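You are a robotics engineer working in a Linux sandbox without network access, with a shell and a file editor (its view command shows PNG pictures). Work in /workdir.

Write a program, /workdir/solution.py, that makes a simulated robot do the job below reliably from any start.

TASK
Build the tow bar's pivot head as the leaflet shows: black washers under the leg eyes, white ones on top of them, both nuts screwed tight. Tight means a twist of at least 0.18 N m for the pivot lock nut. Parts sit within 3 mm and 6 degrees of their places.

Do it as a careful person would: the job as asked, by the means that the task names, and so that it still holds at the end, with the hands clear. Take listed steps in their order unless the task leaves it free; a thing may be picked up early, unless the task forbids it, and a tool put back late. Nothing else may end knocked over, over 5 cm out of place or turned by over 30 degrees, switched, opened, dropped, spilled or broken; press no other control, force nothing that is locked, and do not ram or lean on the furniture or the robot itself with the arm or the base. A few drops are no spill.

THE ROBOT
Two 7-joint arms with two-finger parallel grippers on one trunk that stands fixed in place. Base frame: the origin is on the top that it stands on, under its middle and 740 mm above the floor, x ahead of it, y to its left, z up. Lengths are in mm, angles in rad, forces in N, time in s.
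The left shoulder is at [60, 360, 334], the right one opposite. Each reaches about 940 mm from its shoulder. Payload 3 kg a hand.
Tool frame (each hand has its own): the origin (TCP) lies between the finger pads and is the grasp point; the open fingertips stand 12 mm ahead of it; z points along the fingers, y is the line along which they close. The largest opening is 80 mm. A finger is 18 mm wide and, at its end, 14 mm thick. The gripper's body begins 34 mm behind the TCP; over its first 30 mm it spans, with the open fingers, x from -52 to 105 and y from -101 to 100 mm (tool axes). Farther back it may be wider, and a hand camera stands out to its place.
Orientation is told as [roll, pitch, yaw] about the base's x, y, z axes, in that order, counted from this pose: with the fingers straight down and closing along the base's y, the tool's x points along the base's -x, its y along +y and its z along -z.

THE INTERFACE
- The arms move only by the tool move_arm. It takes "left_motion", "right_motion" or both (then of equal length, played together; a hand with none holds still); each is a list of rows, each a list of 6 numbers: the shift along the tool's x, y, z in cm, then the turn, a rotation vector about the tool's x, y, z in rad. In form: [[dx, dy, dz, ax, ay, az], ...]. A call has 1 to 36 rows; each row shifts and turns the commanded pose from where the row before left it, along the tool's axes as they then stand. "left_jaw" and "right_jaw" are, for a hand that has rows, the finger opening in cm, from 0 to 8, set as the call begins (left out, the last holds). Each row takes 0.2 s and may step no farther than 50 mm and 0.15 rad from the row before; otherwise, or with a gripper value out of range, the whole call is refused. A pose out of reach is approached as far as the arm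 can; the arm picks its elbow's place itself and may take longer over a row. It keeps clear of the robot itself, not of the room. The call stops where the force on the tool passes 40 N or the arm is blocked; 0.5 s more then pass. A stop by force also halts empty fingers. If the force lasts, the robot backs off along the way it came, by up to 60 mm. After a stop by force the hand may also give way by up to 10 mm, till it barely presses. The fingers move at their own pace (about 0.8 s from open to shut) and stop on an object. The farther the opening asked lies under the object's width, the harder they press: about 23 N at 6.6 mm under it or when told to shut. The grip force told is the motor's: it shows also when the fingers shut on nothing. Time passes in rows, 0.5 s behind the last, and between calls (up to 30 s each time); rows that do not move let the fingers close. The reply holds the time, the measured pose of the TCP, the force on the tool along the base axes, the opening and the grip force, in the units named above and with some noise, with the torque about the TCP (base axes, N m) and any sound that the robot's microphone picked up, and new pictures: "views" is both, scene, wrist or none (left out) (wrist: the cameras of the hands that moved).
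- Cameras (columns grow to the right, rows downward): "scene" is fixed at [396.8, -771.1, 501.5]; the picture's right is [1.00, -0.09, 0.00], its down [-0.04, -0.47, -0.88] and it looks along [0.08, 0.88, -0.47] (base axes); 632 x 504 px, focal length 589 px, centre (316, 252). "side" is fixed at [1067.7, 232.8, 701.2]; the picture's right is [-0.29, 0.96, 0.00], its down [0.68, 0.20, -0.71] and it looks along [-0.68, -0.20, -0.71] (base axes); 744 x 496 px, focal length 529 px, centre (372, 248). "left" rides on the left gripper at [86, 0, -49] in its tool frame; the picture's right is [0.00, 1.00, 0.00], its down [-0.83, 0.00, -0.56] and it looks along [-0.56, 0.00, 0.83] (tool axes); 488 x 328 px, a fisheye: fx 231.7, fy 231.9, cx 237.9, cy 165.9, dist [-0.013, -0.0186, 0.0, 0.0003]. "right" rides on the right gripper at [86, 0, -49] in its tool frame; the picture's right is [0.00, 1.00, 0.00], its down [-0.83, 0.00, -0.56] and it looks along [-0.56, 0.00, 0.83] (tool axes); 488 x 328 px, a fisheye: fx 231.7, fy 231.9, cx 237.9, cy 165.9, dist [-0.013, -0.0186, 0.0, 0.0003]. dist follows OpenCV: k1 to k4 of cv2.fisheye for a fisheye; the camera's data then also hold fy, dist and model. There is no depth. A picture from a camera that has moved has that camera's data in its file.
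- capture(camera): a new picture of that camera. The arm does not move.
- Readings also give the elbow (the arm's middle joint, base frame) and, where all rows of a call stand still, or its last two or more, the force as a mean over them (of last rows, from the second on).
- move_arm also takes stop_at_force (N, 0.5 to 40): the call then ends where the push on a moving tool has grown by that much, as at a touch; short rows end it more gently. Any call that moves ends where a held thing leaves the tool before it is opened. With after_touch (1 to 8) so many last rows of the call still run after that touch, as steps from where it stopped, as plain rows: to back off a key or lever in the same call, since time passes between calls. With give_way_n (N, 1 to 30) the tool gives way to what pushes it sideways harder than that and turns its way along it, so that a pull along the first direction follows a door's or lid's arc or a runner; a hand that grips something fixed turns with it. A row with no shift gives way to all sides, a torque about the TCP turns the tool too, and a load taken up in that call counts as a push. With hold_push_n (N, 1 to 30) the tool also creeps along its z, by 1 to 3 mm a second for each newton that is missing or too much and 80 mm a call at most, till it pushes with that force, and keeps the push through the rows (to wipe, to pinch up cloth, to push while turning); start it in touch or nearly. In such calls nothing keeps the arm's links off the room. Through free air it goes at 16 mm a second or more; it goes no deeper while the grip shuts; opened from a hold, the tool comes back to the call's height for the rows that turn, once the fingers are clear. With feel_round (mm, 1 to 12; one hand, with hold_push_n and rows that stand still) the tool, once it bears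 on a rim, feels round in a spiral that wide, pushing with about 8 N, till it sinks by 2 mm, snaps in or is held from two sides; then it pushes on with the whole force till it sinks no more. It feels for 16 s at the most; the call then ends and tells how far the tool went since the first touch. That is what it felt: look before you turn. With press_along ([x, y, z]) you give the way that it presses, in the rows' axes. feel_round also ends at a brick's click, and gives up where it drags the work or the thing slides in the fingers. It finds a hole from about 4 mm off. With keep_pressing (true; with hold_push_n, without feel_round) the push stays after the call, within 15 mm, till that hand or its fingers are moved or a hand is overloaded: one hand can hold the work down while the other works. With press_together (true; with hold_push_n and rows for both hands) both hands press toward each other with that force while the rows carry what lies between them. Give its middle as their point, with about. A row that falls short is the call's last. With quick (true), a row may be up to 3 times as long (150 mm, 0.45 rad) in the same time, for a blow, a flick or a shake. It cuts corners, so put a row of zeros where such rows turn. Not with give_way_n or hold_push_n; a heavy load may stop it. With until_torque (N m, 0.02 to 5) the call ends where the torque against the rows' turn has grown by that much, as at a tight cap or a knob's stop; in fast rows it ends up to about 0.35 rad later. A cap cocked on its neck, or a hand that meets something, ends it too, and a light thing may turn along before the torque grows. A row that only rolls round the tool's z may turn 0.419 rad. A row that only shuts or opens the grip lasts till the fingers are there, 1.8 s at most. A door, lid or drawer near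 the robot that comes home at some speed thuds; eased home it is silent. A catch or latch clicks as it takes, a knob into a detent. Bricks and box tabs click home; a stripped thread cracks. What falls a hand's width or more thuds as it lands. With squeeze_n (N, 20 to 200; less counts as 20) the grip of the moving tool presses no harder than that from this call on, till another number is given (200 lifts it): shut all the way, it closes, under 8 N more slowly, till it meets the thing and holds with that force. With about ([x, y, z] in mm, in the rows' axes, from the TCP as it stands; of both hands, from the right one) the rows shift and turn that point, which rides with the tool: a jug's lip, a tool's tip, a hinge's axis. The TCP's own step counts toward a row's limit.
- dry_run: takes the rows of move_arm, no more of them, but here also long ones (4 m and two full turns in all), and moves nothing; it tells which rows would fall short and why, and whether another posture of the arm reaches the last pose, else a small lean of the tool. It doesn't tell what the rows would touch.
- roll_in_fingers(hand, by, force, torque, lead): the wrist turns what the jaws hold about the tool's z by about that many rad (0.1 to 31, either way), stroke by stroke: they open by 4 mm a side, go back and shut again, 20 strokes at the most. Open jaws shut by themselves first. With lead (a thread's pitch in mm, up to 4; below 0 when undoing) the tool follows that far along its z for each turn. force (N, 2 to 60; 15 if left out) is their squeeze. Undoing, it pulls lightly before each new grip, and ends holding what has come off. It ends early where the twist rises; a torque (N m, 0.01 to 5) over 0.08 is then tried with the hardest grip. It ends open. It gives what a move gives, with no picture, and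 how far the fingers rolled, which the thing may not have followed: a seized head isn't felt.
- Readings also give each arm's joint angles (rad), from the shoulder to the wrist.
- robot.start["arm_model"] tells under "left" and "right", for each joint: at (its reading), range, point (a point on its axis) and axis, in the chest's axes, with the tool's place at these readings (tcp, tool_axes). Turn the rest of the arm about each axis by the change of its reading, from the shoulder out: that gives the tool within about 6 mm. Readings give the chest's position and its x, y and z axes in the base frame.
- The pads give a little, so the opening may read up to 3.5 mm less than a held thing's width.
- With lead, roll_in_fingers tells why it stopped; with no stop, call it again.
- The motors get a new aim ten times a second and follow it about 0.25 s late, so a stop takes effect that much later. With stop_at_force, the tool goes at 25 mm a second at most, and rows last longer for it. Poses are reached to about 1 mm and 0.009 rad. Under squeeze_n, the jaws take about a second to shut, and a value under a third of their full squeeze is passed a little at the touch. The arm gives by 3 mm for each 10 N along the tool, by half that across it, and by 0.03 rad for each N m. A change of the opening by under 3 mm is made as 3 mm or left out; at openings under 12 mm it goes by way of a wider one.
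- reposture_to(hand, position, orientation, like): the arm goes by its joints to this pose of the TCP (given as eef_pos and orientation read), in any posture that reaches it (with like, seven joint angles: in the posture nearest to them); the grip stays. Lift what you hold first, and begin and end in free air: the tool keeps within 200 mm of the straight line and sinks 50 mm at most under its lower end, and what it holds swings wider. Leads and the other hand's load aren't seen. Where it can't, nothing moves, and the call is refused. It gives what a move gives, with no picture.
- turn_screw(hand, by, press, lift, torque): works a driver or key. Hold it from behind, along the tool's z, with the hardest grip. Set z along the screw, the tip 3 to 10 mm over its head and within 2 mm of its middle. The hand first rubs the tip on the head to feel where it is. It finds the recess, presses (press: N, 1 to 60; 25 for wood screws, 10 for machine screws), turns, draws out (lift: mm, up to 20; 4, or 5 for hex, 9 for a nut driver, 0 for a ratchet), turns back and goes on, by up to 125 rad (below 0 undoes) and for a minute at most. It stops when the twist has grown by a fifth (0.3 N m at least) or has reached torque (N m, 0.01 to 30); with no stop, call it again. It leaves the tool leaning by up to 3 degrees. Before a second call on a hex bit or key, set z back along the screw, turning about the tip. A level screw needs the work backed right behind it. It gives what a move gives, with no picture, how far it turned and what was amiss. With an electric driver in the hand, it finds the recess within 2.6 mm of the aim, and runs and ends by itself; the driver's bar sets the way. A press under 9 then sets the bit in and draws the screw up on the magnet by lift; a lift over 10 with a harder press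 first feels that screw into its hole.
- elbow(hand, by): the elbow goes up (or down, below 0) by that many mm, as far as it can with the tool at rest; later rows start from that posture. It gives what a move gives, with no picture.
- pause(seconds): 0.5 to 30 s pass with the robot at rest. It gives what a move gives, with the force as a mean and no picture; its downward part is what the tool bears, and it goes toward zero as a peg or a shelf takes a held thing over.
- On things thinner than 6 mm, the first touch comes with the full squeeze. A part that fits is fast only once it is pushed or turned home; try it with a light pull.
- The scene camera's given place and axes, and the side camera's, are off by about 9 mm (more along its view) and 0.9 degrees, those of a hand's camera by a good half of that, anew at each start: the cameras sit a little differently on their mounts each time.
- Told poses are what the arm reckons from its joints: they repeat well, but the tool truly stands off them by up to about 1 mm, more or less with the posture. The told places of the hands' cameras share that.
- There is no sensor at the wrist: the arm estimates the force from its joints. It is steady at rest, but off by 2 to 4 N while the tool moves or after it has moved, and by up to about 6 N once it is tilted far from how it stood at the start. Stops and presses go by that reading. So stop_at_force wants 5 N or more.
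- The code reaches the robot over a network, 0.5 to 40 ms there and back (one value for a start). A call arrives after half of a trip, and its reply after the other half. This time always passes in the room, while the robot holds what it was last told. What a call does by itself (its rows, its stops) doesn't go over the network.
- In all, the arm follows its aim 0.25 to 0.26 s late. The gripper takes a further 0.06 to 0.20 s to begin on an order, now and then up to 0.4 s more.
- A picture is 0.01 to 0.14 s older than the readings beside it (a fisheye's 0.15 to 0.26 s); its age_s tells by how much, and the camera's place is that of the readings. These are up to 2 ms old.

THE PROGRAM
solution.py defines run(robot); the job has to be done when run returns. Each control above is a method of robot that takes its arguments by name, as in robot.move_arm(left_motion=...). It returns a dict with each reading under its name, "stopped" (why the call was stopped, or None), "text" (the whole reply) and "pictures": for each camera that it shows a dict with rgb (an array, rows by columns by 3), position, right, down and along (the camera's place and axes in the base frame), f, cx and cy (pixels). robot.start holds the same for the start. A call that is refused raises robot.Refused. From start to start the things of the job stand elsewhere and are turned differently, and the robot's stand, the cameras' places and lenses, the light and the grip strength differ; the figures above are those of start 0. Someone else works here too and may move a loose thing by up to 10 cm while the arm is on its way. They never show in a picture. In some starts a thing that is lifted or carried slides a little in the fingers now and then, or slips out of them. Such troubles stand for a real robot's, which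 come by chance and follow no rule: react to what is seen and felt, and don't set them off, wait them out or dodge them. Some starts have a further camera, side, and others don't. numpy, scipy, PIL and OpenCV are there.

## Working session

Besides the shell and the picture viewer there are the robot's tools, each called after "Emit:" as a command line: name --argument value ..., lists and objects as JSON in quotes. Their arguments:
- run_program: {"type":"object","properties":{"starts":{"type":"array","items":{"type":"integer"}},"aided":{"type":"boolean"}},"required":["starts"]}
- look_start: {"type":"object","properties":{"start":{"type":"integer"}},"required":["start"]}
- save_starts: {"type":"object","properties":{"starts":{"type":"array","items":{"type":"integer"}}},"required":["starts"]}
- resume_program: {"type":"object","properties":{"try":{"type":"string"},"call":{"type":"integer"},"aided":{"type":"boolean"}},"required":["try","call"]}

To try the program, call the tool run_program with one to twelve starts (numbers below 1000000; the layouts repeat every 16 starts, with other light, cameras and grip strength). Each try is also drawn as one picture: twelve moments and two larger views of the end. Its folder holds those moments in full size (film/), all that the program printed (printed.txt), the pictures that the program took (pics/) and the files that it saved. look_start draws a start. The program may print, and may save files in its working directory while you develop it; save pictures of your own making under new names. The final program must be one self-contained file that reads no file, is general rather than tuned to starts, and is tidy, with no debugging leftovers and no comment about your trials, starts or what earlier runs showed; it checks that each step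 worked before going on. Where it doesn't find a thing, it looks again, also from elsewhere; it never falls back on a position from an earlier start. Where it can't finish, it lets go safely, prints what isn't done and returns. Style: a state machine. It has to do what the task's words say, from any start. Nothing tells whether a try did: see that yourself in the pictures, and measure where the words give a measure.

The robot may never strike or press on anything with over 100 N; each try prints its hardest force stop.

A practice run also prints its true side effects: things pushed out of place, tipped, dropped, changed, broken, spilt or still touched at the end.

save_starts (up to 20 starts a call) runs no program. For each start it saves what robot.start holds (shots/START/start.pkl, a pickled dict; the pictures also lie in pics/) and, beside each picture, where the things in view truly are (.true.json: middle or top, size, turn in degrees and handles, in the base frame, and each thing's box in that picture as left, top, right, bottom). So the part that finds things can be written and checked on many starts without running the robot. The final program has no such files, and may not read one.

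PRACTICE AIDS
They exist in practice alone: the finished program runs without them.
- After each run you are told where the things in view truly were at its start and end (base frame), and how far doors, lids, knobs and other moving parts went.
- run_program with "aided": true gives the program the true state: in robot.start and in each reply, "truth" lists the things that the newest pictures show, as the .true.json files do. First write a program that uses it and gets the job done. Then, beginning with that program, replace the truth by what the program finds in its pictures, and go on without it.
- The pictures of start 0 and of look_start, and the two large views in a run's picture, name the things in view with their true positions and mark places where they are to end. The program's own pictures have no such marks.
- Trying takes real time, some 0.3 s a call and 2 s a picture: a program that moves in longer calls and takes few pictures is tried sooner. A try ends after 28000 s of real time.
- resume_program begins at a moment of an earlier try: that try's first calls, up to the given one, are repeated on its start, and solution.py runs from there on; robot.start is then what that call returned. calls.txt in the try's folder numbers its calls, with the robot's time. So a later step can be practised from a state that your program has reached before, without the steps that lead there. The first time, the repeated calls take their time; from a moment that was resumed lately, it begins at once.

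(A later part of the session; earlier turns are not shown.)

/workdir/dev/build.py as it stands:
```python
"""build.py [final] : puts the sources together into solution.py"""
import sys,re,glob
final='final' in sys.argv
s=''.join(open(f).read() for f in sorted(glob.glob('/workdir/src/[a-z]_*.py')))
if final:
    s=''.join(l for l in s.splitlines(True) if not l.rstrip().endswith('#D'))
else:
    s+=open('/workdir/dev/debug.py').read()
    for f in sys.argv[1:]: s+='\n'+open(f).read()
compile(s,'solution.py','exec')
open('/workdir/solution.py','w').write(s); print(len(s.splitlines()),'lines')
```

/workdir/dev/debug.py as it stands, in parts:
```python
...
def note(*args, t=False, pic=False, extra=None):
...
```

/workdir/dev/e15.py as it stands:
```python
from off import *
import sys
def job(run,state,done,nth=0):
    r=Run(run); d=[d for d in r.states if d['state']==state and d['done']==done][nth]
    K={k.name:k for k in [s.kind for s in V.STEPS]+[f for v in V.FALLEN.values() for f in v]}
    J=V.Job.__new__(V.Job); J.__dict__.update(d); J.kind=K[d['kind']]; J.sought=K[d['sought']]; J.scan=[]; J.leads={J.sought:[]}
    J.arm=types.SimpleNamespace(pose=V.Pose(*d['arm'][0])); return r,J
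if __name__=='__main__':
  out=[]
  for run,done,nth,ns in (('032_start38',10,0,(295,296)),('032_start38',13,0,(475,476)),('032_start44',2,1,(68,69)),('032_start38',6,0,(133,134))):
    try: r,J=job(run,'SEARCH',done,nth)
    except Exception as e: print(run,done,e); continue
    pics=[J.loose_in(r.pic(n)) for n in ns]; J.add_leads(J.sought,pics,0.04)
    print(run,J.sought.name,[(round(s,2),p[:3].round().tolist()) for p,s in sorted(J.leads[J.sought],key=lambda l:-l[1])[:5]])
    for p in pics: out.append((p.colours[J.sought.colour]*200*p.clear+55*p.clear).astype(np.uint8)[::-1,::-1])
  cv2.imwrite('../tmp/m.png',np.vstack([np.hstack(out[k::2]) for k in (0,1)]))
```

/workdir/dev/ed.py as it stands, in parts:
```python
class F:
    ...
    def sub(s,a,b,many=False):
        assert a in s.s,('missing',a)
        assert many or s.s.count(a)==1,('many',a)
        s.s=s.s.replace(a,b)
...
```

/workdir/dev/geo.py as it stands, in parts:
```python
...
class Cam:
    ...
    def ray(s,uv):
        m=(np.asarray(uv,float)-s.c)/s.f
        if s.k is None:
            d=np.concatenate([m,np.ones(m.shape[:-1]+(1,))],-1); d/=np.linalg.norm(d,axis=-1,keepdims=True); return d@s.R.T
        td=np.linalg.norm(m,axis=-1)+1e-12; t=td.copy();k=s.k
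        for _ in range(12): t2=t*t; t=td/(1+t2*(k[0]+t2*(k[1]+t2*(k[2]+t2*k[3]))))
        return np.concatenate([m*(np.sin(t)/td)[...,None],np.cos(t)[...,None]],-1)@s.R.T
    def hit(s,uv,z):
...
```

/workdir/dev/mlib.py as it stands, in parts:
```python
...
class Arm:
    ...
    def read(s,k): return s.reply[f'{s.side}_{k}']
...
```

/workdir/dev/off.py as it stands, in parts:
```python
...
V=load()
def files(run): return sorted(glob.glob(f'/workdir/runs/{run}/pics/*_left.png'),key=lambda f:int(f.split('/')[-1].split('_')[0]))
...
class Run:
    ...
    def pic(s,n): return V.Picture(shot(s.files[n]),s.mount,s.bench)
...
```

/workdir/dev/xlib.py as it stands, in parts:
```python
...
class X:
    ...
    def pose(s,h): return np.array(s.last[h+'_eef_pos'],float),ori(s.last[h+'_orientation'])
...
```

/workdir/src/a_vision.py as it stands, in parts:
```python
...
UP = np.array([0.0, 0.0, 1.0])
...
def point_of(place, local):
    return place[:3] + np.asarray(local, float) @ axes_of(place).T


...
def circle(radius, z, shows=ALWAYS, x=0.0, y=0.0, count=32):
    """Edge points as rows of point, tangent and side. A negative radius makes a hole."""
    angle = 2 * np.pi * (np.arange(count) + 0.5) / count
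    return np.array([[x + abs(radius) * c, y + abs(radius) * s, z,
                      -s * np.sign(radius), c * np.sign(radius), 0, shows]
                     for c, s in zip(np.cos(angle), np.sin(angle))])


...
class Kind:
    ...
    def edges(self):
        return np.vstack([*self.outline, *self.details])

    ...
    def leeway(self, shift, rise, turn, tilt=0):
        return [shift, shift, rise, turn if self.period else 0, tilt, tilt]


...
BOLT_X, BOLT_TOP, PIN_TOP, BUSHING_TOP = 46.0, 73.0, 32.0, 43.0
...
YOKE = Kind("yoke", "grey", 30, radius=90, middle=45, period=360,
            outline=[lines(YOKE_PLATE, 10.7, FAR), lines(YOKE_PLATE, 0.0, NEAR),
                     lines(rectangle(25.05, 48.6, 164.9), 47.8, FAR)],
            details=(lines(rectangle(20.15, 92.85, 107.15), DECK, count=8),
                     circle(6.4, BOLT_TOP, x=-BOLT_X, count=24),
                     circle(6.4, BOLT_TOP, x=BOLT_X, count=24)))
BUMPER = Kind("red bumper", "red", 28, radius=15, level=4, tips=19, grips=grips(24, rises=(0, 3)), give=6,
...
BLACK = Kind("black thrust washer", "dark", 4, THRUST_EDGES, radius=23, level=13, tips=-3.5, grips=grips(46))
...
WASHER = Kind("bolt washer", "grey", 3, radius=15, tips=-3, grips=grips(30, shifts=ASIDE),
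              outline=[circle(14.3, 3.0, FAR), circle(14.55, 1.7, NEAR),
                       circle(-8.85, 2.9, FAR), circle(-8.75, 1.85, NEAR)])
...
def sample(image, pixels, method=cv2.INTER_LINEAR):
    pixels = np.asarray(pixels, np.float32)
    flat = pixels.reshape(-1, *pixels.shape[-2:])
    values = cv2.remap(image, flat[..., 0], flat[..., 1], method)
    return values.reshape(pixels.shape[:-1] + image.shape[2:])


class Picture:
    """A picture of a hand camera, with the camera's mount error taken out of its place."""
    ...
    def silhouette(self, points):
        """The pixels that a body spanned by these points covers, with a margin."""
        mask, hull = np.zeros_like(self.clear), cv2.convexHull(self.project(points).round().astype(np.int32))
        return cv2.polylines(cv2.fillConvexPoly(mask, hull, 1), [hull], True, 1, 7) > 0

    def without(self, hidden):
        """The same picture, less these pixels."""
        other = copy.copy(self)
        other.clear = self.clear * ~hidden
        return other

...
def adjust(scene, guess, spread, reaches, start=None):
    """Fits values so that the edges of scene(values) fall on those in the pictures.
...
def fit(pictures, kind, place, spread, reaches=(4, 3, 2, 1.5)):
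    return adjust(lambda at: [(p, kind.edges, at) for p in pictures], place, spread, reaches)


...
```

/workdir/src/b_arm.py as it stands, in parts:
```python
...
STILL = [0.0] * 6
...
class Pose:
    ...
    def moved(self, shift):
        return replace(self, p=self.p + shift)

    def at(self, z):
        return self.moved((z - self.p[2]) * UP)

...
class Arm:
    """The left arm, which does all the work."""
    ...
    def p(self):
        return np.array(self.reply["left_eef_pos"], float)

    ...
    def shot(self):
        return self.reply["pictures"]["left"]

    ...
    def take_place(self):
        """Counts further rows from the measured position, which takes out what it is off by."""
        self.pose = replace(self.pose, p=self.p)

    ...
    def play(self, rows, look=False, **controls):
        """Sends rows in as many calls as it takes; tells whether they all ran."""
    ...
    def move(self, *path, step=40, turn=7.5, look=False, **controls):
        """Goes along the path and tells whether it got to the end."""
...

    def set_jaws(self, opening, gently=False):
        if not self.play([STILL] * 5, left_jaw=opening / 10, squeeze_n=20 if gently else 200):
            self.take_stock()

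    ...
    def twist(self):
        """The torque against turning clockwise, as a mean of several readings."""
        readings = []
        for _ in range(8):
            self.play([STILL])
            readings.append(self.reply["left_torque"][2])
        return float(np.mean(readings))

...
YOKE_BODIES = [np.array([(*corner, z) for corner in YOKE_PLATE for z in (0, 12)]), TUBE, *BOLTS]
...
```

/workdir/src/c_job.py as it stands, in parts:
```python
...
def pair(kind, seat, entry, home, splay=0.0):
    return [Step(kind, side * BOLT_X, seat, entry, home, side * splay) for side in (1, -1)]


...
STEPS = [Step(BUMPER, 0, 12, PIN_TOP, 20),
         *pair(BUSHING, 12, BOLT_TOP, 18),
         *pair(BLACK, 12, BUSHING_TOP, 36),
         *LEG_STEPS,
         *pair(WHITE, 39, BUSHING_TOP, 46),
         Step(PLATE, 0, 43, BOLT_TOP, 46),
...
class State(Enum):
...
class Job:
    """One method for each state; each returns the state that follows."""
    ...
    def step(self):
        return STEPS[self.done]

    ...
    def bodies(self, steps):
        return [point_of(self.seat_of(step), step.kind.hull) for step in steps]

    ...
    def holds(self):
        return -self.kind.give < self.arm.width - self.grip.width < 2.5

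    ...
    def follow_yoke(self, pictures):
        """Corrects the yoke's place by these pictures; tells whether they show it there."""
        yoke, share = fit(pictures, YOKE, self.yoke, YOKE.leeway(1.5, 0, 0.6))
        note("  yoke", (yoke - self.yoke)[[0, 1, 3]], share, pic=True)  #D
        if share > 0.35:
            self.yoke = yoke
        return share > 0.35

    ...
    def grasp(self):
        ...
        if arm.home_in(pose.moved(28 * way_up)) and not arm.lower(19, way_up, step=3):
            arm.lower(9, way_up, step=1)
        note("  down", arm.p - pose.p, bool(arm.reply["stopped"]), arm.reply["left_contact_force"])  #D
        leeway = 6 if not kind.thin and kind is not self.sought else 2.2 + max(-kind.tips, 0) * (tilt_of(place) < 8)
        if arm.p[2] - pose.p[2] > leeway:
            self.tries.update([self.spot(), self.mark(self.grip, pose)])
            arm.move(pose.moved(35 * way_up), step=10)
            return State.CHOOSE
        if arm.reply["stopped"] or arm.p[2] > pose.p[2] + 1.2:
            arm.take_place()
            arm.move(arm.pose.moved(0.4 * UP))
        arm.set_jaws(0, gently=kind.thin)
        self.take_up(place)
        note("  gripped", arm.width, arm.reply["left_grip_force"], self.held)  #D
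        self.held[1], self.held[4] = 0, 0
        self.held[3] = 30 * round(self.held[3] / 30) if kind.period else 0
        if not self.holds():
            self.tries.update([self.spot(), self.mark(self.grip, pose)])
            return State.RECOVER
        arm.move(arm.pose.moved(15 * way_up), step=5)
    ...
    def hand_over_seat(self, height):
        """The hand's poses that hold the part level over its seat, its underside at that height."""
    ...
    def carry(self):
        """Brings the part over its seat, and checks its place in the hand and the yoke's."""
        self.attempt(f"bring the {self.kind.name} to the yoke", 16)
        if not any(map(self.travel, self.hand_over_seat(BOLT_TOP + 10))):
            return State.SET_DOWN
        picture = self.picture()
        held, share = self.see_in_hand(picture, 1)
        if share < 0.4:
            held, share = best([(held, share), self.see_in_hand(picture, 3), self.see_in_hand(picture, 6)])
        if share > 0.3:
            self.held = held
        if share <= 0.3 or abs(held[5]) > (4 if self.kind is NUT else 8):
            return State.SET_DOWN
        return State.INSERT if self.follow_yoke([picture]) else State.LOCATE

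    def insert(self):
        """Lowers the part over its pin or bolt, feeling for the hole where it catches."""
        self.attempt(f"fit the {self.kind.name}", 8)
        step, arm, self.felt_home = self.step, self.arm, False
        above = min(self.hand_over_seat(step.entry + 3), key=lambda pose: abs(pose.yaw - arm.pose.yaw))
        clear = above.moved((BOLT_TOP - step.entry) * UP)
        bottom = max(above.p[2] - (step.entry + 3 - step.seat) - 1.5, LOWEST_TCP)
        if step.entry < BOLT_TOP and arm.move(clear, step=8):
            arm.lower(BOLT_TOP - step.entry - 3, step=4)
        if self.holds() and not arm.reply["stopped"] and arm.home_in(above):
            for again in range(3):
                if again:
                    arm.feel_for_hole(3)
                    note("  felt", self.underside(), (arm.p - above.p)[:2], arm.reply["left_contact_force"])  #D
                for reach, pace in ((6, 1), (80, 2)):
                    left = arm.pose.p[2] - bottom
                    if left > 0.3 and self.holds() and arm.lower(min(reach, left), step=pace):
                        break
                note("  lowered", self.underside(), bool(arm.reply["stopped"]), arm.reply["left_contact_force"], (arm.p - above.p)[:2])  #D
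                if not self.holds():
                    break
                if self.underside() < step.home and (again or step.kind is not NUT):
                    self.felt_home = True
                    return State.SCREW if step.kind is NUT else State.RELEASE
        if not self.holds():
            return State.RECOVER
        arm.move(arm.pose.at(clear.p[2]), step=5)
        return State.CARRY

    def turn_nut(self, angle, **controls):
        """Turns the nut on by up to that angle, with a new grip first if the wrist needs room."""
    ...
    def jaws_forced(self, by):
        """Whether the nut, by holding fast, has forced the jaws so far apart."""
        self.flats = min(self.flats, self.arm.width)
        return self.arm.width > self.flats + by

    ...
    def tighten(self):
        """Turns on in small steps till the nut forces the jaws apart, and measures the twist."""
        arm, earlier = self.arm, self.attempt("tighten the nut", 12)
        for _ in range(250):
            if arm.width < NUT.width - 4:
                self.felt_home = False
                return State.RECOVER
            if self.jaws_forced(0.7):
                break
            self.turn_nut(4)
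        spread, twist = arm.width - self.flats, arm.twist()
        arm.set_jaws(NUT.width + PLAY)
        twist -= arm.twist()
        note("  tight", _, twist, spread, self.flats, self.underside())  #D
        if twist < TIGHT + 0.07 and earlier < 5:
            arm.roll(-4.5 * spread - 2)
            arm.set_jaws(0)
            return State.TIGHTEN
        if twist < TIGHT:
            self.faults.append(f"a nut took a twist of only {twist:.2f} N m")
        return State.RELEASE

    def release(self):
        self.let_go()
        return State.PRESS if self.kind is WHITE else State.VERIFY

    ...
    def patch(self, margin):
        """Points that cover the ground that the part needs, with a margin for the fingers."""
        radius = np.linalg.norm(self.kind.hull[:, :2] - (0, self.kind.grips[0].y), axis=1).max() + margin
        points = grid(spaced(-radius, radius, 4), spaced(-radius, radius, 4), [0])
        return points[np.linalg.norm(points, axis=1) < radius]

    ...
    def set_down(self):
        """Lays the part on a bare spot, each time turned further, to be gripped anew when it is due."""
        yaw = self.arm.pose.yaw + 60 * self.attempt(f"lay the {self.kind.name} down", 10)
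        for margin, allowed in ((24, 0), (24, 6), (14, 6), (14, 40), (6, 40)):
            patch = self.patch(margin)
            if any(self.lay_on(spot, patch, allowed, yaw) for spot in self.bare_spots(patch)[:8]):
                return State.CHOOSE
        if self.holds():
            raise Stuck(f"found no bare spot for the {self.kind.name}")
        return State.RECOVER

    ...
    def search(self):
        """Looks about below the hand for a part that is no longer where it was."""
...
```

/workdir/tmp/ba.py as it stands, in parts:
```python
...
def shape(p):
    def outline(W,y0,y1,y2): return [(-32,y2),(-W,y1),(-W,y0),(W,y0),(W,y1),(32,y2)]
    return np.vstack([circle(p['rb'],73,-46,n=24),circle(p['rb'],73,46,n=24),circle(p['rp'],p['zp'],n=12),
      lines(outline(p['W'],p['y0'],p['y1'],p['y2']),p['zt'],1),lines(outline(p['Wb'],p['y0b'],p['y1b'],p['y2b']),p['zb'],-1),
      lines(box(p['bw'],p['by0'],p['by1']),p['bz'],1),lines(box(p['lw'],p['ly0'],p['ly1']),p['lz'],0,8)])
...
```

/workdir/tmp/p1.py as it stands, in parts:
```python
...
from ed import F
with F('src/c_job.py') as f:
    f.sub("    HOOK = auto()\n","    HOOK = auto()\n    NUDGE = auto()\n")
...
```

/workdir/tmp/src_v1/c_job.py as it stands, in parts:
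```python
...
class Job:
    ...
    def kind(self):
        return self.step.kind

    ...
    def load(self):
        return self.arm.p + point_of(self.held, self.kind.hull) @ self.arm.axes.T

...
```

```bash
cd /workdir; cat > tmp/ed1.py <<'E'
import sys; sys.path.insert(0,'dev')
from ed import F
with F('src/a_vision.py') as f:
    f.sub('''                     circle(6.4, BOLT_TOP, x=-BOLT_X, count=24),
                     circle(6.4, BOLT_TOP, x=BOLT_X, count=24)))''','''                     circle(6.4, BOLT_TOP, x=-BOLT_X), circle(6.4, BOLT_TOP, x=BOLT_X)))''')
    f.sub('''    pixels = np.asarray(pixels, np.float32)
''','''    pixels = np.asarray(pixels, np.float32)
    if not pixels.size:
        return np.zeros(pixels.shape[:-1] + image.shape[2:])
''')
with F('src/b_arm.py') as f:
    f.sub('''    def set_jaws(self''','''    def ease(self):
        """Lifts off what the hand bears on, so that the fingers can move."""
        if self.reply["stopped"] or self.p[2] > self.pose.p[2] + 1:
            self.move(self.pose.at(self.p[2] + 0.4))

    def set_jaws(self''')
    f.sub('for _ in range(8):\n            self.play([STILL])','for _ in range(12):\n            self.play([STILL])')
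with F('src/c_job.py') as f:
    f.sub('''        if arm.reply["stopped"] or arm.p[2] > pose.p[2] + 1.2:
            arm.take_place()
            arm.move(arm.pose.moved(0.4 * UP))
''','''        arm.ease()
''')
    f.sub('''    def release(self):
''','''    def release(self):
        self.arm.ease()
''')
    f.sub('''        yoke, share = fit(pictures, YOKE, self.yoke, YOKE.leeway(1.5, 0, 0.6))
''','''        low, parts = YOKE.edges[:, 2] < BUSHING_TOP, self.bodies(STEPS[:self.done])
        parts += [point_of(self.yoke, body) for body in YOKE_BODIES[1:]]
        views = [(picture, YOKE.edges[~low]) for picture in pictures]
        views += [(picture.without(np.any([picture.silhouette(part) for part in parts], axis=0)), YOKE.edges[low])
                  for picture in pictures]
        yoke, share = adjust(lambda at: [(*each, at) for each in views], self.yoke, YOKE.leeway(1.5, 0, 0.6), (4, 3, 2, 1.5))
''')
    f.sub('self.hand_over_seat(BOLT_TOP + 10)','self.hand_over_seat(BOLT_TOP + 28)')
    f.sub('''        if step.entry < BOLT_TOP and arm.move(clear, step=8):
''','''        if arm.move(clear, step=8) and step.entry < BOLT_TOP:
''')
    f.sub('*pair(BLACK, 12, BUSHING_TOP, 36)','*pair(BLACK, 12, BUSHING_TOP, 34)')
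    f.sub('''        arm.move(arm.pose.at(clear.p[2]), step=5)
        return State.CARRY
''','''        arm.move(arm.pose.at(clear.p[2]), step=5)
        return State.SET_DOWN if self.kind.thin else State.CARRY
''')
    f.sub('''            if self.jaws_forced(0.7):
                break
            self.turn_nut(4)''','''            if self.jaws_forced(0.45):
                break
            self.turn_nut(3)''')
    f.sub('''            patch = self.patch(margin)
            if any(''','''            patch = self.patch(margin)
            if self.holds() and any(''')
with F('dev/drops.py') as f:
    f.sub('BOLT_TOP + 10','BOLT_TOP + 28')
E
python3 tmp/ed1.py; cat > dev/x6.py <<'E'

_cg = Arm.can_go
def can_go(self, path):
    rows = self.rows(path, 250, 45)
    if not rows: return True
    t = self.robot.dry_run(left_motion=rows)["text"]
    note("  dry", [(*p.p.round().astype(int).tolist(), round(p.yaw), round(p.lean)) for p in path], len(rows), [l for l in t.split("\n") if "short" in l][:1])
    return "fall short" not in t
Arm.can_go = can_go
_sd = Job.set_down
def set_down(self):
    self.kind = WASHER; self.scan = self.scan or SCANS(self)
    _sd(self); return None
def SCANS(job):
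    import glob, json
    out = []
    for f in sorted(glob.glob('/workdir/runs/040_start77/pics/*_left.png'), key=lambda f: int(f.split('/')[-1].split('_')[0]))[1:11]:
        d = json.load(open(f[:-3] + 'json')); d['rgb'] = cv2.imread(f)[..., ::-1].copy(); out.append(Picture(d, job.mount, job.bench))
    return out
Job.set_down = set_down
E
python3 dev/res.py 040_start77 SET_DOWN 11; python3 dev/build.py dev/hook.py dev/x6.py; awk '$4!=p{print; p=$4} ' runs/040_start77/calls.txt | awk '$1>325 && $1<1760' | tr '\n' ';'
```

```text
call 1744
1799 lines
326 507.1 s move_arm;327 507.1 s dry_run;328 508.6 s move_arm;329 508.8 s dry_run;415 515.0 s move_arm;416 515.1 s dry_run;485 520.3 s move_arm;486 521.2 s dry_run;1736 566.4 s move_arm;1745 578.8 s dry_run;1746 580.5 s move_arm;1750 586.0 s dry_run;1751 587.7 s move_arm;1752 587.7 s dry_run;1753 590.3 s move_arm;1754 590.7 s dry_run;1755 595.6 s move_arm;1756 595.8 s dry_run;1757 597.9 s move_arm;1758 598.3 s dry_run;1759 601.2 s move_arm;
```

```bash
cd /workdir/dev; cat > e19.py <<'E'
from e15 import *
import re
np.set_printoptions(precision=2,suppress=True)
V.note=lambda *a,**k:None
for run in ('040_start73','040_start76'):
    L=open(f'../runs/{run}/log.txt').read()
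    for done in (2,8,10,11,13):
        m=re.search(rf'^CARRY {done} .*\n(?:  .*\n)*?  yoke (\[.*\]) (\S+) pic(\d+)',L,re.M)
        if not m: continue
        r,J=job(run,'CARRY',done,0); y0=J.yoke.copy()
        J.arm=types.SimpleNamespace(shot=shot(r.files[int(m[3])]))
        r2,J2=job(run,'INSERT',done,0); J.arm.p=J2.arm.pose.p; J.arm.axes=J2.arm.pose.axes
        _a=V.adjust; out=[]
        V.adjust=lambda *a,**k:(out.append(_a(*a,**k)),out[-1])[1]
        J.follow_yoke([J.picture()]); V.adjust=_a
        print(run,done,m[1],m[2],(out[0][0]-y0)[[0,1,3]],round(out[0][1],2))
E
python3 e19.py; cd ..; python3 dev/build.py
```

```text
040_start73 2 [0.4 0.4 0.4] 0.88 [0.44 0.43 0.4 ] 0.91
040_start73 8 [0.3 0.6 0.4] 0.70 [0.23 0.64 0.35] 0.73
040_start73 10 [0.1 -0.4 -0.3] 0.72 [ 0.06 -0.35 -0.26] 0.87
040_start73 11 [0.6 -0.0 0.8] 0.62 [ 0.62 -0.05  0.86] 0.65
040_start76 2 [0.2 0.8 -0.0] 0.72 [ 0.23  0.82 -0.04] 0.71
040_start76 8 [0.4 1.1 0.2] 0.56 [0.44 1.14 0.22] 0.62
040_start76 10 [-0.3 -0.5 -0.4] 0.80 [-0.42 -0.5  -0.38] 0.93
040_start76 11 [-0.3 0.7 0.6] 0.66 [-0.25  0.81  0.6 ] 0.69
040_start76 13 [0.1 0.4 0.2] 0.64 [0.17 0.35 0.17] 0.68
1776 lines
```

Emit:
run_program --starts '[81,82,83,84,85,86,87,89,94,95]'

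```text
start 81: the program ran to its end; ended at 1184 s after 790 calls; force stops 0; side effects: none; picture: runs/042_start81/film.png
truly, at the start (base frame, mm): tow bar yoke middle [392.0, 6.0, 37.0], turned 42.0 degrees; pivot bushing middle [113.0, -125.0, 20.0], turned 42.0 degrees; black thrust washer middle [263.0, -266.0, 15.0], turned 42.0 degrees; leg eye middle [614.0, 110.0, 16.0], turned 45.0 degrees; white thrust washer middle [212.0, -211.0, 15.0], turned 42.0 degrees; pivot bolt washer middle [90.0, -173.0, 10.0], turned -5.0 degrees; pivot bushing middle [202.0, -44.0, 20.0], turned 42.0 degrees; black thrust washer middle [329.0, -205.0, 15.0], turned 42.0 degrees; leg eye middle [668.0, 164.0, 16.0], turned 45.0 degrees; white thrust washer middle [279.0, -150.0, 15.0], turned 42.0 degrees; pivot bolt washer middle [492.0, -138.0, 2.0], turned -130.0 degrees; leg bumper middle [158.0, -84.0, 18.0], turned 42.0 degrees; yoke top plate middle [569.0, 251.0, 17.0], turned 45.0 degrees; pivot lock nut middle [749.0, 176.0, 12.0], turned 45.0 degrees; pivot lock nut middle [696.0, 229.0, 12.0], turned 45.0 degrees; brown bullet plug middle [546.0, 443.0, 7.0], turned -135.0 degrees
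truly, at the end (base frame, mm): tow bar yoke middle [391.0, 6.0, 37.0], turned 42.0 degrees; pivot bushing middle [401.0, -74.0, 28.0], turned -49.0 degrees; black thrust washer middle [469.0, -13.0, 14.0], turned -82.0 degrees; leg eye middle [416.0, -106.0, 27.0], turned 25.0 degrees; white thrust washer middle [401.0, -75.0, 41.0], turned -65.0 degrees; pivot bolt washer middle [401.0, -74.0, 52.0], turned 145.0 degrees; pivot bushing middle [470.0, -13.0, 27.0], turned -91.0 degrees; black thrust washer middle [402.0, -75.0, 14.0], turned 159.0 degrees; leg eye middle [499.0, -30.0, 27.0], turned 59.0 degrees; white thrust washer middle [470.0, -13.0, 41.0], turned -64.0 degrees; pivot bolt washer middle [470.0, -13.0, 52.0], turned -61.0 degrees; leg bumper middle [435.0, -43.0, 26.0], turned 69.0 degrees; yoke top plate middle [435.0, -43.0, 47.0], turned 42.0 degrees; pivot lock nut middle [470.0, -13.0, 62.0], turned -128.0 degrees; pivot lock nut middle [401.0, -74.0, 62.0], turned -125.0 degrees; pivot washer tray middle [232.0, -166.0, 7.0], turned 42.0 degrees
The pivot head is built and both nuts are tight.

start 82: the program ran to its end; ended at 1135 s after 738 calls; force stops 0; side effects: none; picture: runs/042_start82/film.png
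truly, at the start (base frame, mm): tow bar yoke middle [411.0, 9.0, 37.0], turned 47.0 degrees; pivot bushing middle [149.0, -166.0, 20.0], turned 45.0 degrees; black thrust washer middle [305.0, -300.0, 15.0], turned 45.0 degrees; leg eye middle [614.0, 110.0, 16.0], turned 45.0 degrees; white thrust washer middle [252.0, -247.0, 15.0], turned 45.0 degrees; pivot bolt washer middle [380.0, -301.0, 10.0], turned -160.0 degrees; pivot bushing middle [234.0, -81.0, 20.0], turned 45.0 degrees; black thrust washer middle [369.0, -236.0, 15.0], turned 45.0 degrees; leg eye middle [668.0, 164.0, 16.0], turned 45.0 degrees; white thrust washer middle [316.0, -183.0, 15.0], turned 45.0 degrees; pivot bolt washer middle [465.0, -145.0, 2.0], turned -162.0 degrees; leg bumper middle [192.0, -123.0, 18.0], turned 45.0 degrees; yoke top plate middle [569.0, 251.0, 17.0], turned 45.0 degrees; pivot lock nut middle [749.0, 176.0, 12.0], turned 45.0 degrees; pivot lock nut middle [696.0, 229.0, 12.0], turned 45.0 degrees; pivot leg tray middle [629.0, 191.0, 7.0], turned 45.0 degrees
truly, at the end (base frame, mm): tow bar yoke middle [411.0, 9.0, 37.0], turned 47.0 degrees; pivot bushing middle [429.0, -69.0, 27.0], turned -96.0 degrees; black thrust washer middle [429.0, -69.0, 14.0], turned 170.0 degrees; leg eye middle [446.0, -99.0, 27.0], turned 31.0 degrees; white thrust washer middle [429.0, -70.0, 41.0], turned 170.0 degrees; pivot bolt washer middle [429.0, -70.0, 52.0], turned -31.0 degrees; pivot bushing middle [491.0, -1.0, 27.0], turned -86.0 degrees; black thrust washer middle [491.0, -1.0, 14.0], turned -73.0 degrees; leg eye middle [522.0, -17.0, 27.0], turned 64.0 degrees; white thrust washer middle [491.0, -2.0, 41.0], turned -58.0 degrees; pivot bolt washer middle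 [491.0, -1.0, 52.0], turned -57.0 degrees; leg bumper middle [459.0, -35.0, 26.0], turned 93.0 degrees; yoke top plate middle [460.0, -35.0, 47.0], turned 47.0 degrees; pivot lock nut middle [429.0, -70.0, 62.0], turned 176.0 degrees; pivot lock nut middle [491.0, -2.0, 62.0], turned -124.0 degrees; pivot washer tray middle [270.0, -201.0, 7.0], turned 45.0 degrees
The pivot head is built and both nuts are tight.

start 83: the program ran to its end; ended at 1179 s after 805 calls; force stops 1, the hardest at 40 N; side effects: none; picture: runs/042_start83/film.png
truly, at the start (base frame, mm): tow bar yoke middle [396.0, 18.0, 37.0], turned 40.0 degrees; pivot bushing middle [134.0, -148.0, 20.0], turned 45.0 degrees; black thrust washer middle [290.0, -283.0, 15.0], turned 45.0 degrees; leg eye middle [614.0, 110.0, 16.0], turned 45.0 degrees; white thrust washer middle [237.0, -230.0, 15.0], turned 45.0 degrees; pivot bolt washer middle [360.0, -316.0, 2.0], turned -1.0 degrees; pivot bushing middle [219.0, -64.0, 20.0], turned 45.0 degrees; black thrust washer middle [354.0, -219.0, 15.0], turned 45.0 degrees; leg eye middle [668.0, 164.0, 16.0], turned 45.0 degrees; white thrust washer middle [301.0, -166.0, 15.0], turned 45.0 degrees; pivot bolt washer middle [332.0, -101.0, 9.0], turned -36.0 degrees; leg bumper middle [177.0, -106.0, 18.0], turned 45.0 degrees; yoke top plate middle [569.0, 251.0, 17.0], turned 45.0 degrees; pivot lock nut middle [749.0, 176.0, 12.0], turned 45.0 degrees; pivot lock nut middle [696.0, 229.0, 12.0], turned 45.0 degrees; pivot leg tray middle [629.0, 191.0, 7.0], turned 45.0 degrees
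truly, at the end (base frame, mm): tow bar yoke middle [397.0, 17.0, 37.0], turned 39.0 degrees; pivot bushing middle [402.0, -63.0, 27.0], turned -169.0 degrees; black thrust washer middle [402.0, -64.0, 14.0], turned 159.0 degrees; leg eye middle [415.0, -96.0, 27.0], turned 22.0 degrees; white thrust washer middle [402.0, -64.0, 41.0], turned 161.0 degrees; pivot bolt washer middle [403.0, -63.0, 52.0], turned -116.0 degrees; pivot bushing middle [474.0, -6.0, 27.0], turned -94.0 degrees; black thrust washer middle [474.0, -6.0, 14.0], turned -52.0 degrees; leg eye middle [503.0, -26.0, 27.0], turned 56.0 degrees; white thrust washer middle [474.0, -6.0, 41.0], turned -51.0 degrees; pivot bolt washer middle [474.0, -6.0, 52.0], turned 106.0 degrees; leg bumper middle [438.0, -35.0, 26.0], turned 84.0 degrees; yoke top plate middle [438.0, -35.0, 47.0], turned 38.0 degrees; pivot lock nut middle [474.0, -6.0, 62.0], turned -133.0 degrees; pivot lock nut middle [402.0, -64.0, 62.0], turned -133.0 degrees; pivot washer tray middle [255.0, -184.0, 7.0], turned 45.0 degrees
The pivot head is built and both nuts are tight.

start 84: the program ran to its end; ended at 1063 s after 687 calls; force stops 1, the hardest at 40 N; side effects: none; picture: runs/042_start84/film.png
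truly, at the start (base frame, mm): tow bar yoke middle [406.0, 15.0, 37.0], turned 45.0 degrees; pivot bushing middle [137.0, -159.0, 20.0], turned 46.0 degrees; black thrust washer middle [295.0, -290.0, 15.0], turned 46.0 degrees; leg eye middle [614.0, 110.0, 16.0], turned 45.0 degrees; white thrust washer middle [241.0, -238.0, 15.0], turned 46.0 degrees; pivot bolt washer middle [587.0, -78.0, 2.0], turned -159.0 degrees; pivot bushing middle [220.0, -73.0, 20.0], turned 46.0 degrees; black thrust washer middle [357.0, -225.0, 15.0], turned 46.0 degrees; leg eye middle [668.0, 164.0, 16.0], turned 45.0 degrees; white thrust washer middle [303.0, -173.0, 15.0], turned 46.0 degrees; pivot bolt washer middle [360.0, -107.0, 2.0], turned 167.0 degrees; leg bumper middle [178.0, -116.0, 18.0], turned 46.0 degrees; yoke top plate middle [569.0, 251.0, 17.0], turned 45.0 degrees; pivot lock nut middle [749.0, 176.0, 12.0], turned 45.0 degrees; pivot lock nut middle [696.0, 229.0, 12.0], turned 45.0 degrees; pivot head leaflet middle [218.0, 271.0, 133.0], turned 47.0 degrees
truly, at the end (base frame, mm): tow bar yoke middle [406.0, 15.0, 37.0], turned 45.0 degrees; pivot bushing middle [420.0, -65.0, 28.0], turned 178.0 degrees; black thrust washer middle [420.0, -65.0, 14.0], turned 168.0 degrees; leg eye middle [436.0, -95.0, 27.0], turned 28.0 degrees; white thrust washer middle [486.0, 0.0, 41.0], turned -58.0 degrees; pivot bolt washer middle [485.0, 0.0, 52.0], turned 140.0 degrees; pivot bushing middle [485.0, 1.0, 28.0], turned -88.0 degrees; black thrust washer middle [485.0, 0.0, 14.0], turned -60.0 degrees; leg eye middle [516.0, -16.0, 27.0], turned 62.0 degrees; white thrust washer middle [420.0, -65.0, 41.0], turned 165.0 degrees; pivot bolt washer middle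 [419.0, -64.0, 52.0], turned 179.0 degrees; leg bumper middle [453.0, -32.0, 26.0], turned 106.0 degrees; yoke top plate middle [452.0, -31.0, 47.0], turned 45.0 degrees; pivot lock nut middle [420.0, -64.0, 62.0], turned 176.0 degrees; pivot lock nut middle [485.0, 1.0, 62.0], turned -124.0 degrees; pivot washer tray middle [258.0, -192.0, 7.0], turned 46.0 degrees
The pivot head is built and both nuts are tight.

start 85: the program ran to its end; ended at 1096 s after 895 calls; force stops 0; side effects: none; picture: runs/042_start85/film.png
truly, at the start (base frame, mm): tow bar yoke middle [350.0, -12.0, 37.0], turned 44.0 degrees; pivot bushing middle [103.0, -196.0, 20.0], turned 46.0 degrees; black thrust washer middle [262.0, -327.0, 15.0], turned 46.0 degrees; leg eye middle [579.0, 75.0, 16.0], turned 45.0 degrees; white thrust washer middle [207.0, -275.0, 15.0], turned 46.0 degrees; pivot bolt washer middle [459.0, -199.0, 2.0], turned -39.0 degrees; pivot bushing middle [186.0, -109.0, 20.0], turned 46.0 degrees; black thrust washer middle [324.0, -261.0, 15.0], turned 46.0 degrees; leg eye middle [632.0, 128.0, 16.0], turned 45.0 degrees; white thrust washer middle [269.0, -210.0, 15.0], turned 46.0 degrees; pivot bolt washer middle [250.0, -153.0, 6.0], turned -17.0 degrees; leg bumper middle [144.0, -153.0, 18.0], turned 46.0 degrees; yoke top plate middle [534.0, 216.0, 17.0], turned 45.0 degrees; pivot lock nut middle [713.0, 141.0, 12.0], turned 45.0 degrees; pivot lock nut middle [660.0, 194.0, 12.0], turned 45.0 degrees; pivot leg tray middle [594.0, 156.0, 7.0], turned 45.0 degrees
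truly, at the end (base frame, mm): tow bar yoke middle [349.0, -12.0, 37.0], turned 43.0 degrees; pivot bushing middle [360.0, -92.0, 27.0], turned -123.0 degrees; black thrust washer middle [360.0, -92.0, 14.0], turned 137.0 degrees; leg eye middle [376.0, -123.0, 27.0], turned 27.0 degrees; white thrust washer middle [360.0, -92.0, 41.0], turned -164.0 degrees; pivot bolt washer middle [360.0, -91.0, 52.0], turned -178.0 degrees; pivot bushing middle [428.0, -29.0, 27.0], turned -89.0 degrees; black thrust washer middle [428.0, -29.0, 14.0], turned -77.0 degrees; leg eye middle [458.0, -46.0, 27.0], turned 61.0 degrees; white thrust washer middle [428.0, -29.0, 41.0], turned -60.0 degrees; pivot bolt washer middle [428.0, -30.0, 52.0], turned 174.0 degrees; leg bumper middle [394.0, -61.0, 26.0], turned 89.0 degrees; yoke top plate middle [393.0, -61.0, 47.0], turned 43.0 degrees; pivot lock nut middle [428.0, -29.0, 62.0], turned -128.0 degrees; pivot lock nut middle [360.0, -92.0, 62.0], turned -129.0 degrees; pivot washer tray middle [224.0, -229.0, 7.0], turned 46.0 degrees
The pivot head is built and both nuts are tight.

start 86: the program ran to its end; ended at 1460 s after 3811 calls; force stops 0; side effects: none; picture: runs/042_start86/film.png
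truly, at the start (base frame, mm): tow bar yoke middle [374.0, 8.0, 37.0], turned 48.0 degrees; pivot bushing middle [134.0, -148.0, 20.0], turned 45.0 degrees; black thrust washer middle [290.0, -283.0, 15.0], turned 45.0 degrees; leg eye middle [614.0, 110.0, 16.0], turned 45.0 degrees; white thrust washer middle [237.0, -230.0, 15.0], turned 45.0 degrees; pivot bolt washer middle [142.0, -276.0, 2.0], turned 73.0 degrees; pivot bushing middle [219.0, -64.0, 20.0], turned 45.0 degrees; black thrust washer middle [354.0, -219.0, 15.0], turned 45.0 degrees; leg eye middle [668.0, 164.0, 16.0], turned 45.0 degrees; white thrust washer middle [301.0, -166.0, 15.0], turned 45.0 degrees; pivot bolt washer middle [231.0, 68.0, 2.0], turned -83.0 degrees; leg bumper middle [177.0, -106.0, 18.0], turned 45.0 degrees; yoke top plate middle [569.0, 251.0, 17.0], turned 45.0 degrees; pivot lock nut middle [749.0, 176.0, 12.0], turned 45.0 degrees; pivot lock nut middle [696.0, 229.0, 12.0], turned 45.0 degrees; brown bullet plug middle [546.0, 443.0, 7.0], turned -135.0 degrees
truly, at the end (base frame, mm): tow bar yoke middle [374.0, 8.0, 37.0], turned 48.0 degrees; pivot bushing middle [393.0, -70.0, 28.0], turned 180.0 degrees; black thrust washer middle [393.0, -70.0, 14.0], turned 170.0 degrees; leg eye middle [409.0, -100.0, 27.0], turned 30.0 degrees; white thrust washer middle [454.0, -2.0, 41.0], turned -73.0 degrees; pivot bolt washer middle [142.0, -276.0, 2.0], turned 73.0 degrees; pivot bushing middle [454.0, -2.0, 28.0], turned -85.0 degrees; black thrust washer middle [454.0, -2.0, 14.0], turned -72.0 degrees; leg eye middle [485.0, -16.0, 27.0], turned 65.0 degrees; white thrust washer middle [393.0, -71.0, 41.0], turned 169.0 degrees; pivot bolt washer middle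 [454.0, -2.0, 53.0], turned 10.0 degrees; leg bumper middle [424.0, -37.0, 26.0], turned 93.0 degrees; yoke top plate middle [423.0, -36.0, 47.0], turned 48.0 degrees; pivot lock nut middle [749.0, 176.0, 12.0], turned 45.0 degrees; pivot lock nut middle [696.0, 229.0, 12.0], turned 45.0 degrees; pivot leg tray middle [629.0, 191.0, 7.0], turned 45.0 degrees
Stopped: could not make out a bolt washer. Not done: bolt washer, lock nut, lock nut

start 87: the program ran to its end; ended at 1308 s after 900 calls; force stops 0; side effects: none; picture: runs/042_start87/film.png
truly, at the start (base frame, mm): tow bar yoke middle [386.0, 12.0, 37.0], turned 51.0 degrees; pivot bushing middle [118.0, -117.0, 20.0], turned 42.0 degrees; black thrust washer middle [267.0, -259.0, 15.0], turned 42.0 degrees; leg eye middle [614.0, 110.0, 16.0], turned 45.0 degrees; white thrust washer middle [216.0, -203.0, 15.0], turned 42.0 degrees; pivot bolt washer middle [529.0, -148.0, 2.0], turned 38.0 degrees; pivot bushing middle [206.0, -36.0, 20.0], turned 42.0 degrees; black thrust washer middle [333.0, -198.0, 15.0], turned 42.0 degrees; leg eye middle [668.0, 164.0, 16.0], turned 45.0 degrees; white thrust washer middle [283.0, -143.0, 15.0], turned 42.0 degrees; pivot bolt washer middle [337.0, -123.0, 12.0], turned 111.0 degrees; leg bumper middle [162.0, -77.0, 18.0], turned 42.0 degrees; yoke top plate middle [569.0, 251.0, 17.0], turned 45.0 degrees; pivot lock nut middle [749.0, 176.0, 12.0], turned 45.0 degrees; pivot lock nut middle [696.0, 229.0, 12.0], turned 45.0 degrees; brown bullet plug middle [546.0, 443.0, 7.0], turned -135.0 degrees
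truly, at the end (base frame, mm): tow bar yoke middle [385.0, 13.0, 37.0], turned 50.0 degrees; pivot bushing middle [465.0, 6.0, 28.0], turned 159.0 degrees; black thrust washer middle [406.0, -65.0, 14.0], turned -56.0 degrees; leg eye middle [426.0, -94.0, 27.0], turned 33.0 degrees; white thrust washer middle [466.0, 5.0, 41.0], turned -57.0 degrees; pivot bolt washer middle [466.0, 5.0, 52.0], turned -123.0 degrees; pivot bushing middle [407.0, -65.0, 28.0], turned -161.0 degrees; black thrust washer middle [465.0, 6.0, 14.0], turned -56.0 degrees; leg eye middle [498.0, -6.0, 27.0], turned 70.0 degrees; white thrust washer middle [407.0, -65.0, 41.0], turned -72.0 degrees; pivot bolt washer middle [407.0, -65.0, 52.0], turned -97.0 degrees; leg bumper middle [436.0, -30.0, 26.0], turned 77.0 degrees; yoke top plate middle [435.0, -30.0, 47.0], turned 50.0 degrees; pivot lock nut middle [407.0, -65.0, 62.0], turned -177.0 degrees; pivot lock nut middle [466.0, 6.0, 62.0], turned -178.0 degrees; pivot washer tray middle [236.0, -158.0, 7.0], turned 42.0 degrees
The pivot head is built and both nuts are tight.

start 89: the program ran to its end; ended at 1145 s after 947 calls; force stops 0; side effects: none; picture: runs/042_start89/film.png
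truly, at the start (base frame, mm): tow bar yoke middle [339.0, -24.0, 37.0], turned 44.0 degrees; pivot bushing middle [108.0, -201.0, 20.0], turned 47.0 degrees; black thrust washer middle [269.0, -329.0, 15.0], turned 47.0 degrees; leg eye middle [579.0, 75.0, 16.0], turned 45.0 degrees; white thrust washer middle [213.0, -279.0, 15.0], turned 47.0 degrees; pivot bolt washer middle [493.0, -175.0, 2.0], turned -87.0 degrees; pivot bushing middle [189.0, -113.0, 20.0], turned 47.0 degrees; black thrust washer middle [330.0, -263.0, 15.0], turned 47.0 degrees; leg eye middle [632.0, 128.0, 16.0], turned 45.0 degrees; white thrust washer middle [274.0, -212.0, 15.0], turned 47.0 degrees; pivot bolt washer middle [410.0, -200.0, 2.0], turned 82.0 degrees; leg bumper middle [148.0, -157.0, 18.0], turned 47.0 degrees; yoke top plate middle [534.0, 216.0, 17.0], turned 45.0 degrees; pivot lock nut middle [713.0, 141.0, 12.0], turned 45.0 degrees; pivot lock nut middle [660.0, 194.0, 12.0], turned 45.0 degrees; pivot leg tray middle [594.0, 156.0, 7.0], turned 45.0 degrees
truly, at the end (base frame, mm): tow bar yoke middle [339.0, -24.0, 37.0], turned 44.0 degrees; pivot bushing middle [351.0, -103.0, 27.0], turned 177.0 degrees; black thrust washer middle [351.0, -103.0, 14.0], turned 168.0 degrees; leg eye middle [367.0, -134.0, 27.0], turned 27.0 degrees; white thrust washer middle [352.0, -104.0, 41.0], turned 91.0 degrees; pivot bolt washer middle [351.0, -103.0, 52.0], turned 179.0 degrees; pivot bushing middle [417.0, -39.0, 27.0], turned -88.0 degrees; black thrust washer middle [418.0, -39.0, 14.0], turned -75.0 degrees; leg eye middle [448.0, -56.0, 27.0], turned 62.0 degrees; white thrust washer middle [418.0, -39.0, 41.0], turned -58.0 degrees; pivot bolt washer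 middle [418.0, -40.0, 52.0], turned 49.0 degrees; leg bumper middle [384.0, -71.0, 26.0], turned 90.0 degrees; yoke top plate middle [385.0, -71.0, 47.0], turned 44.0 degrees; pivot lock nut middle [352.0, -103.0, 62.0], turned 172.0 degrees; pivot lock nut middle [418.0, -39.0, 62.0], turned -127.0 degrees; pivot washer tray middle [229.0, -232.0, 7.0], turned 47.0 degrees
The pivot head is built and both nuts are tight.

start 94: the program ran to its end; ended at 1129 s after 777 calls; force stops 0; side effects: none; picture: runs/042_start94/film.png
truly, at the start (base frame, mm): tow bar yoke middle [396.0, 43.0, 37.0], turned 45.0 degrees; pivot bushing middle [134.0, -148.0, 20.0], turned 45.0 degrees; black thrust washer middle [290.0, -283.0, 15.0], turned 45.0 degrees; leg eye middle [614.0, 110.0, 16.0], turned 45.0 degrees; white thrust washer middle [237.0, -230.0, 15.0], turned 45.0 degrees; pivot bolt washer middle [71.0, -120.0, 2.0], turned -63.0 degrees; pivot bushing middle [219.0, -64.0, 20.0], turned 45.0 degrees; black thrust washer middle [354.0, -219.0, 15.0], turned 45.0 degrees; leg eye middle [668.0, 164.0, 16.0], turned 45.0 degrees; white thrust washer middle [301.0, -166.0, 15.0], turned 45.0 degrees; pivot bolt washer middle [453.0, -149.0, 2.0], turned -83.0 degrees; leg bumper middle [177.0, -106.0, 18.0], turned 45.0 degrees; yoke top plate middle [569.0, 251.0, 17.0], turned 45.0 degrees; pivot lock nut middle [749.0, 176.0, 12.0], turned 45.0 degrees; pivot lock nut middle [696.0, 229.0, 12.0], turned 45.0 degrees; brown bullet plug middle [546.0, 443.0, 7.0], turned -135.0 degrees
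truly, at the end (base frame, mm): tow bar yoke middle [395.0, 43.0, 37.0], turned 45.0 degrees; pivot bushing middle [409.0, -36.0, 27.0], turned 138.0 degrees; black thrust washer middle [475.0, 29.0, 14.0], turned -76.0 degrees; leg eye middle [425.0, -67.0, 27.0], turned 27.0 degrees; white thrust washer middle [475.0, 29.0, 41.0], turned -46.0 degrees; pivot bolt washer middle [410.0, -36.0, 52.0], turned -5.0 degrees; pivot bushing middle [475.0, 29.0, 27.0], turned -88.0 degrees; black thrust washer middle [410.0, -37.0, 14.0], turned 165.0 degrees; leg eye middle [505.0, 12.0, 27.0], turned 62.0 degrees; white thrust washer middle [410.0, -36.0, 41.0], turned -59.0 degrees; pivot bolt washer middle [475.0, 28.0, 52.0], turned 141.0 degrees; leg bumper middle [442.0, -4.0, 26.0], turned 90.0 degrees; yoke top plate middle [442.0, -4.0, 47.0], turned 45.0 degrees; pivot lock nut middle [410.0, -37.0, 62.0], turned -126.0 degrees; pivot lock nut middle [475.0, 28.0, 62.0], turned -126.0 degrees; pivot leg tray middle [629.0, 191.0, 7.0], turned 45.0 degrees
The pivot head is built and both nuts are tight.

start 95: the program ran to its end; ended at 1175 s after 1312 calls; force stops 0; side effects: none; picture: runs/042_start95/film.png
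truly, at the start (base frame, mm): tow bar yoke middle [396.0, 43.0, 37.0], turned 45.0 degrees; pivot bushing middle [134.0, -148.0, 20.0], turned 45.0 degrees; black thrust washer middle [290.0, -283.0, 15.0], turned 45.0 degrees; leg eye middle [614.0, 110.0, 16.0], turned 45.0 degrees; white thrust washer middle [237.0, -230.0, 15.0], turned 45.0 degrees; pivot bolt washer middle [239.0, -394.0, 2.0], turned 160.0 degrees; pivot bushing middle [219.0, -64.0, 20.0], turned 45.0 degrees; black thrust washer middle [354.0, -219.0, 15.0], turned 45.0 degrees; leg eye middle [668.0, 164.0, 16.0], turned 45.0 degrees; white thrust washer middle [301.0, -166.0, 15.0], turned 45.0 degrees; pivot bolt washer middle [463.0, -145.0, 2.0], turned 140.0 degrees; leg bumper middle [177.0, -106.0, 18.0], turned 45.0 degrees; yoke top plate middle [569.0, 251.0, 17.0], turned 45.0 degrees; pivot lock nut middle [749.0, 176.0, 12.0], turned 45.0 degrees; pivot lock nut middle [696.0, 229.0, 12.0], turned 45.0 degrees; pivot leg tray middle [629.0, 191.0, 7.0], turned 45.0 degrees
truly, at the end (base frame, mm): tow bar yoke middle [394.0, 43.0, 37.0], turned 45.0 degrees; pivot bushing middle [408.0, -36.0, 27.0], turned -104.0 degrees; black thrust washer middle [408.0, -35.0, 14.0], turned 166.0 degrees; leg eye middle [424.0, -67.0, 27.0], turned 27.0 degrees; white thrust washer middle [409.0, -37.0, 41.0], turned -46.0 degrees; pivot bolt washer middle [408.0, -36.0, 52.0], turned -136.0 degrees; pivot bushing middle [473.0, 29.0, 27.0], turned -88.0 degrees; black thrust washer middle [473.0, 29.0, 14.0], turned -59.0 degrees; leg eye middle [503.0, 13.0, 27.0], turned 61.0 degrees; white thrust washer middle [474.0, 28.0, 41.0], turned -62.0 degrees; pivot bolt washer middle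 [474.0, 29.0, 52.0], turned -63.0 degrees; leg bumper middle [440.0, -4.0, 26.0], turned 90.0 degrees; yoke top plate middle [440.0, -4.0, 47.0], turned 44.0 degrees; pivot lock nut middle [408.0, -36.0, 62.0], turned 172.0 degrees; pivot lock nut middle [473.0, 29.0, 62.0], turned -128.0 degrees; pivot leg tray middle [629.0, 191.0, 7.0], turned 45.0 degrees
The pivot head is built and both nuts are tight.
```

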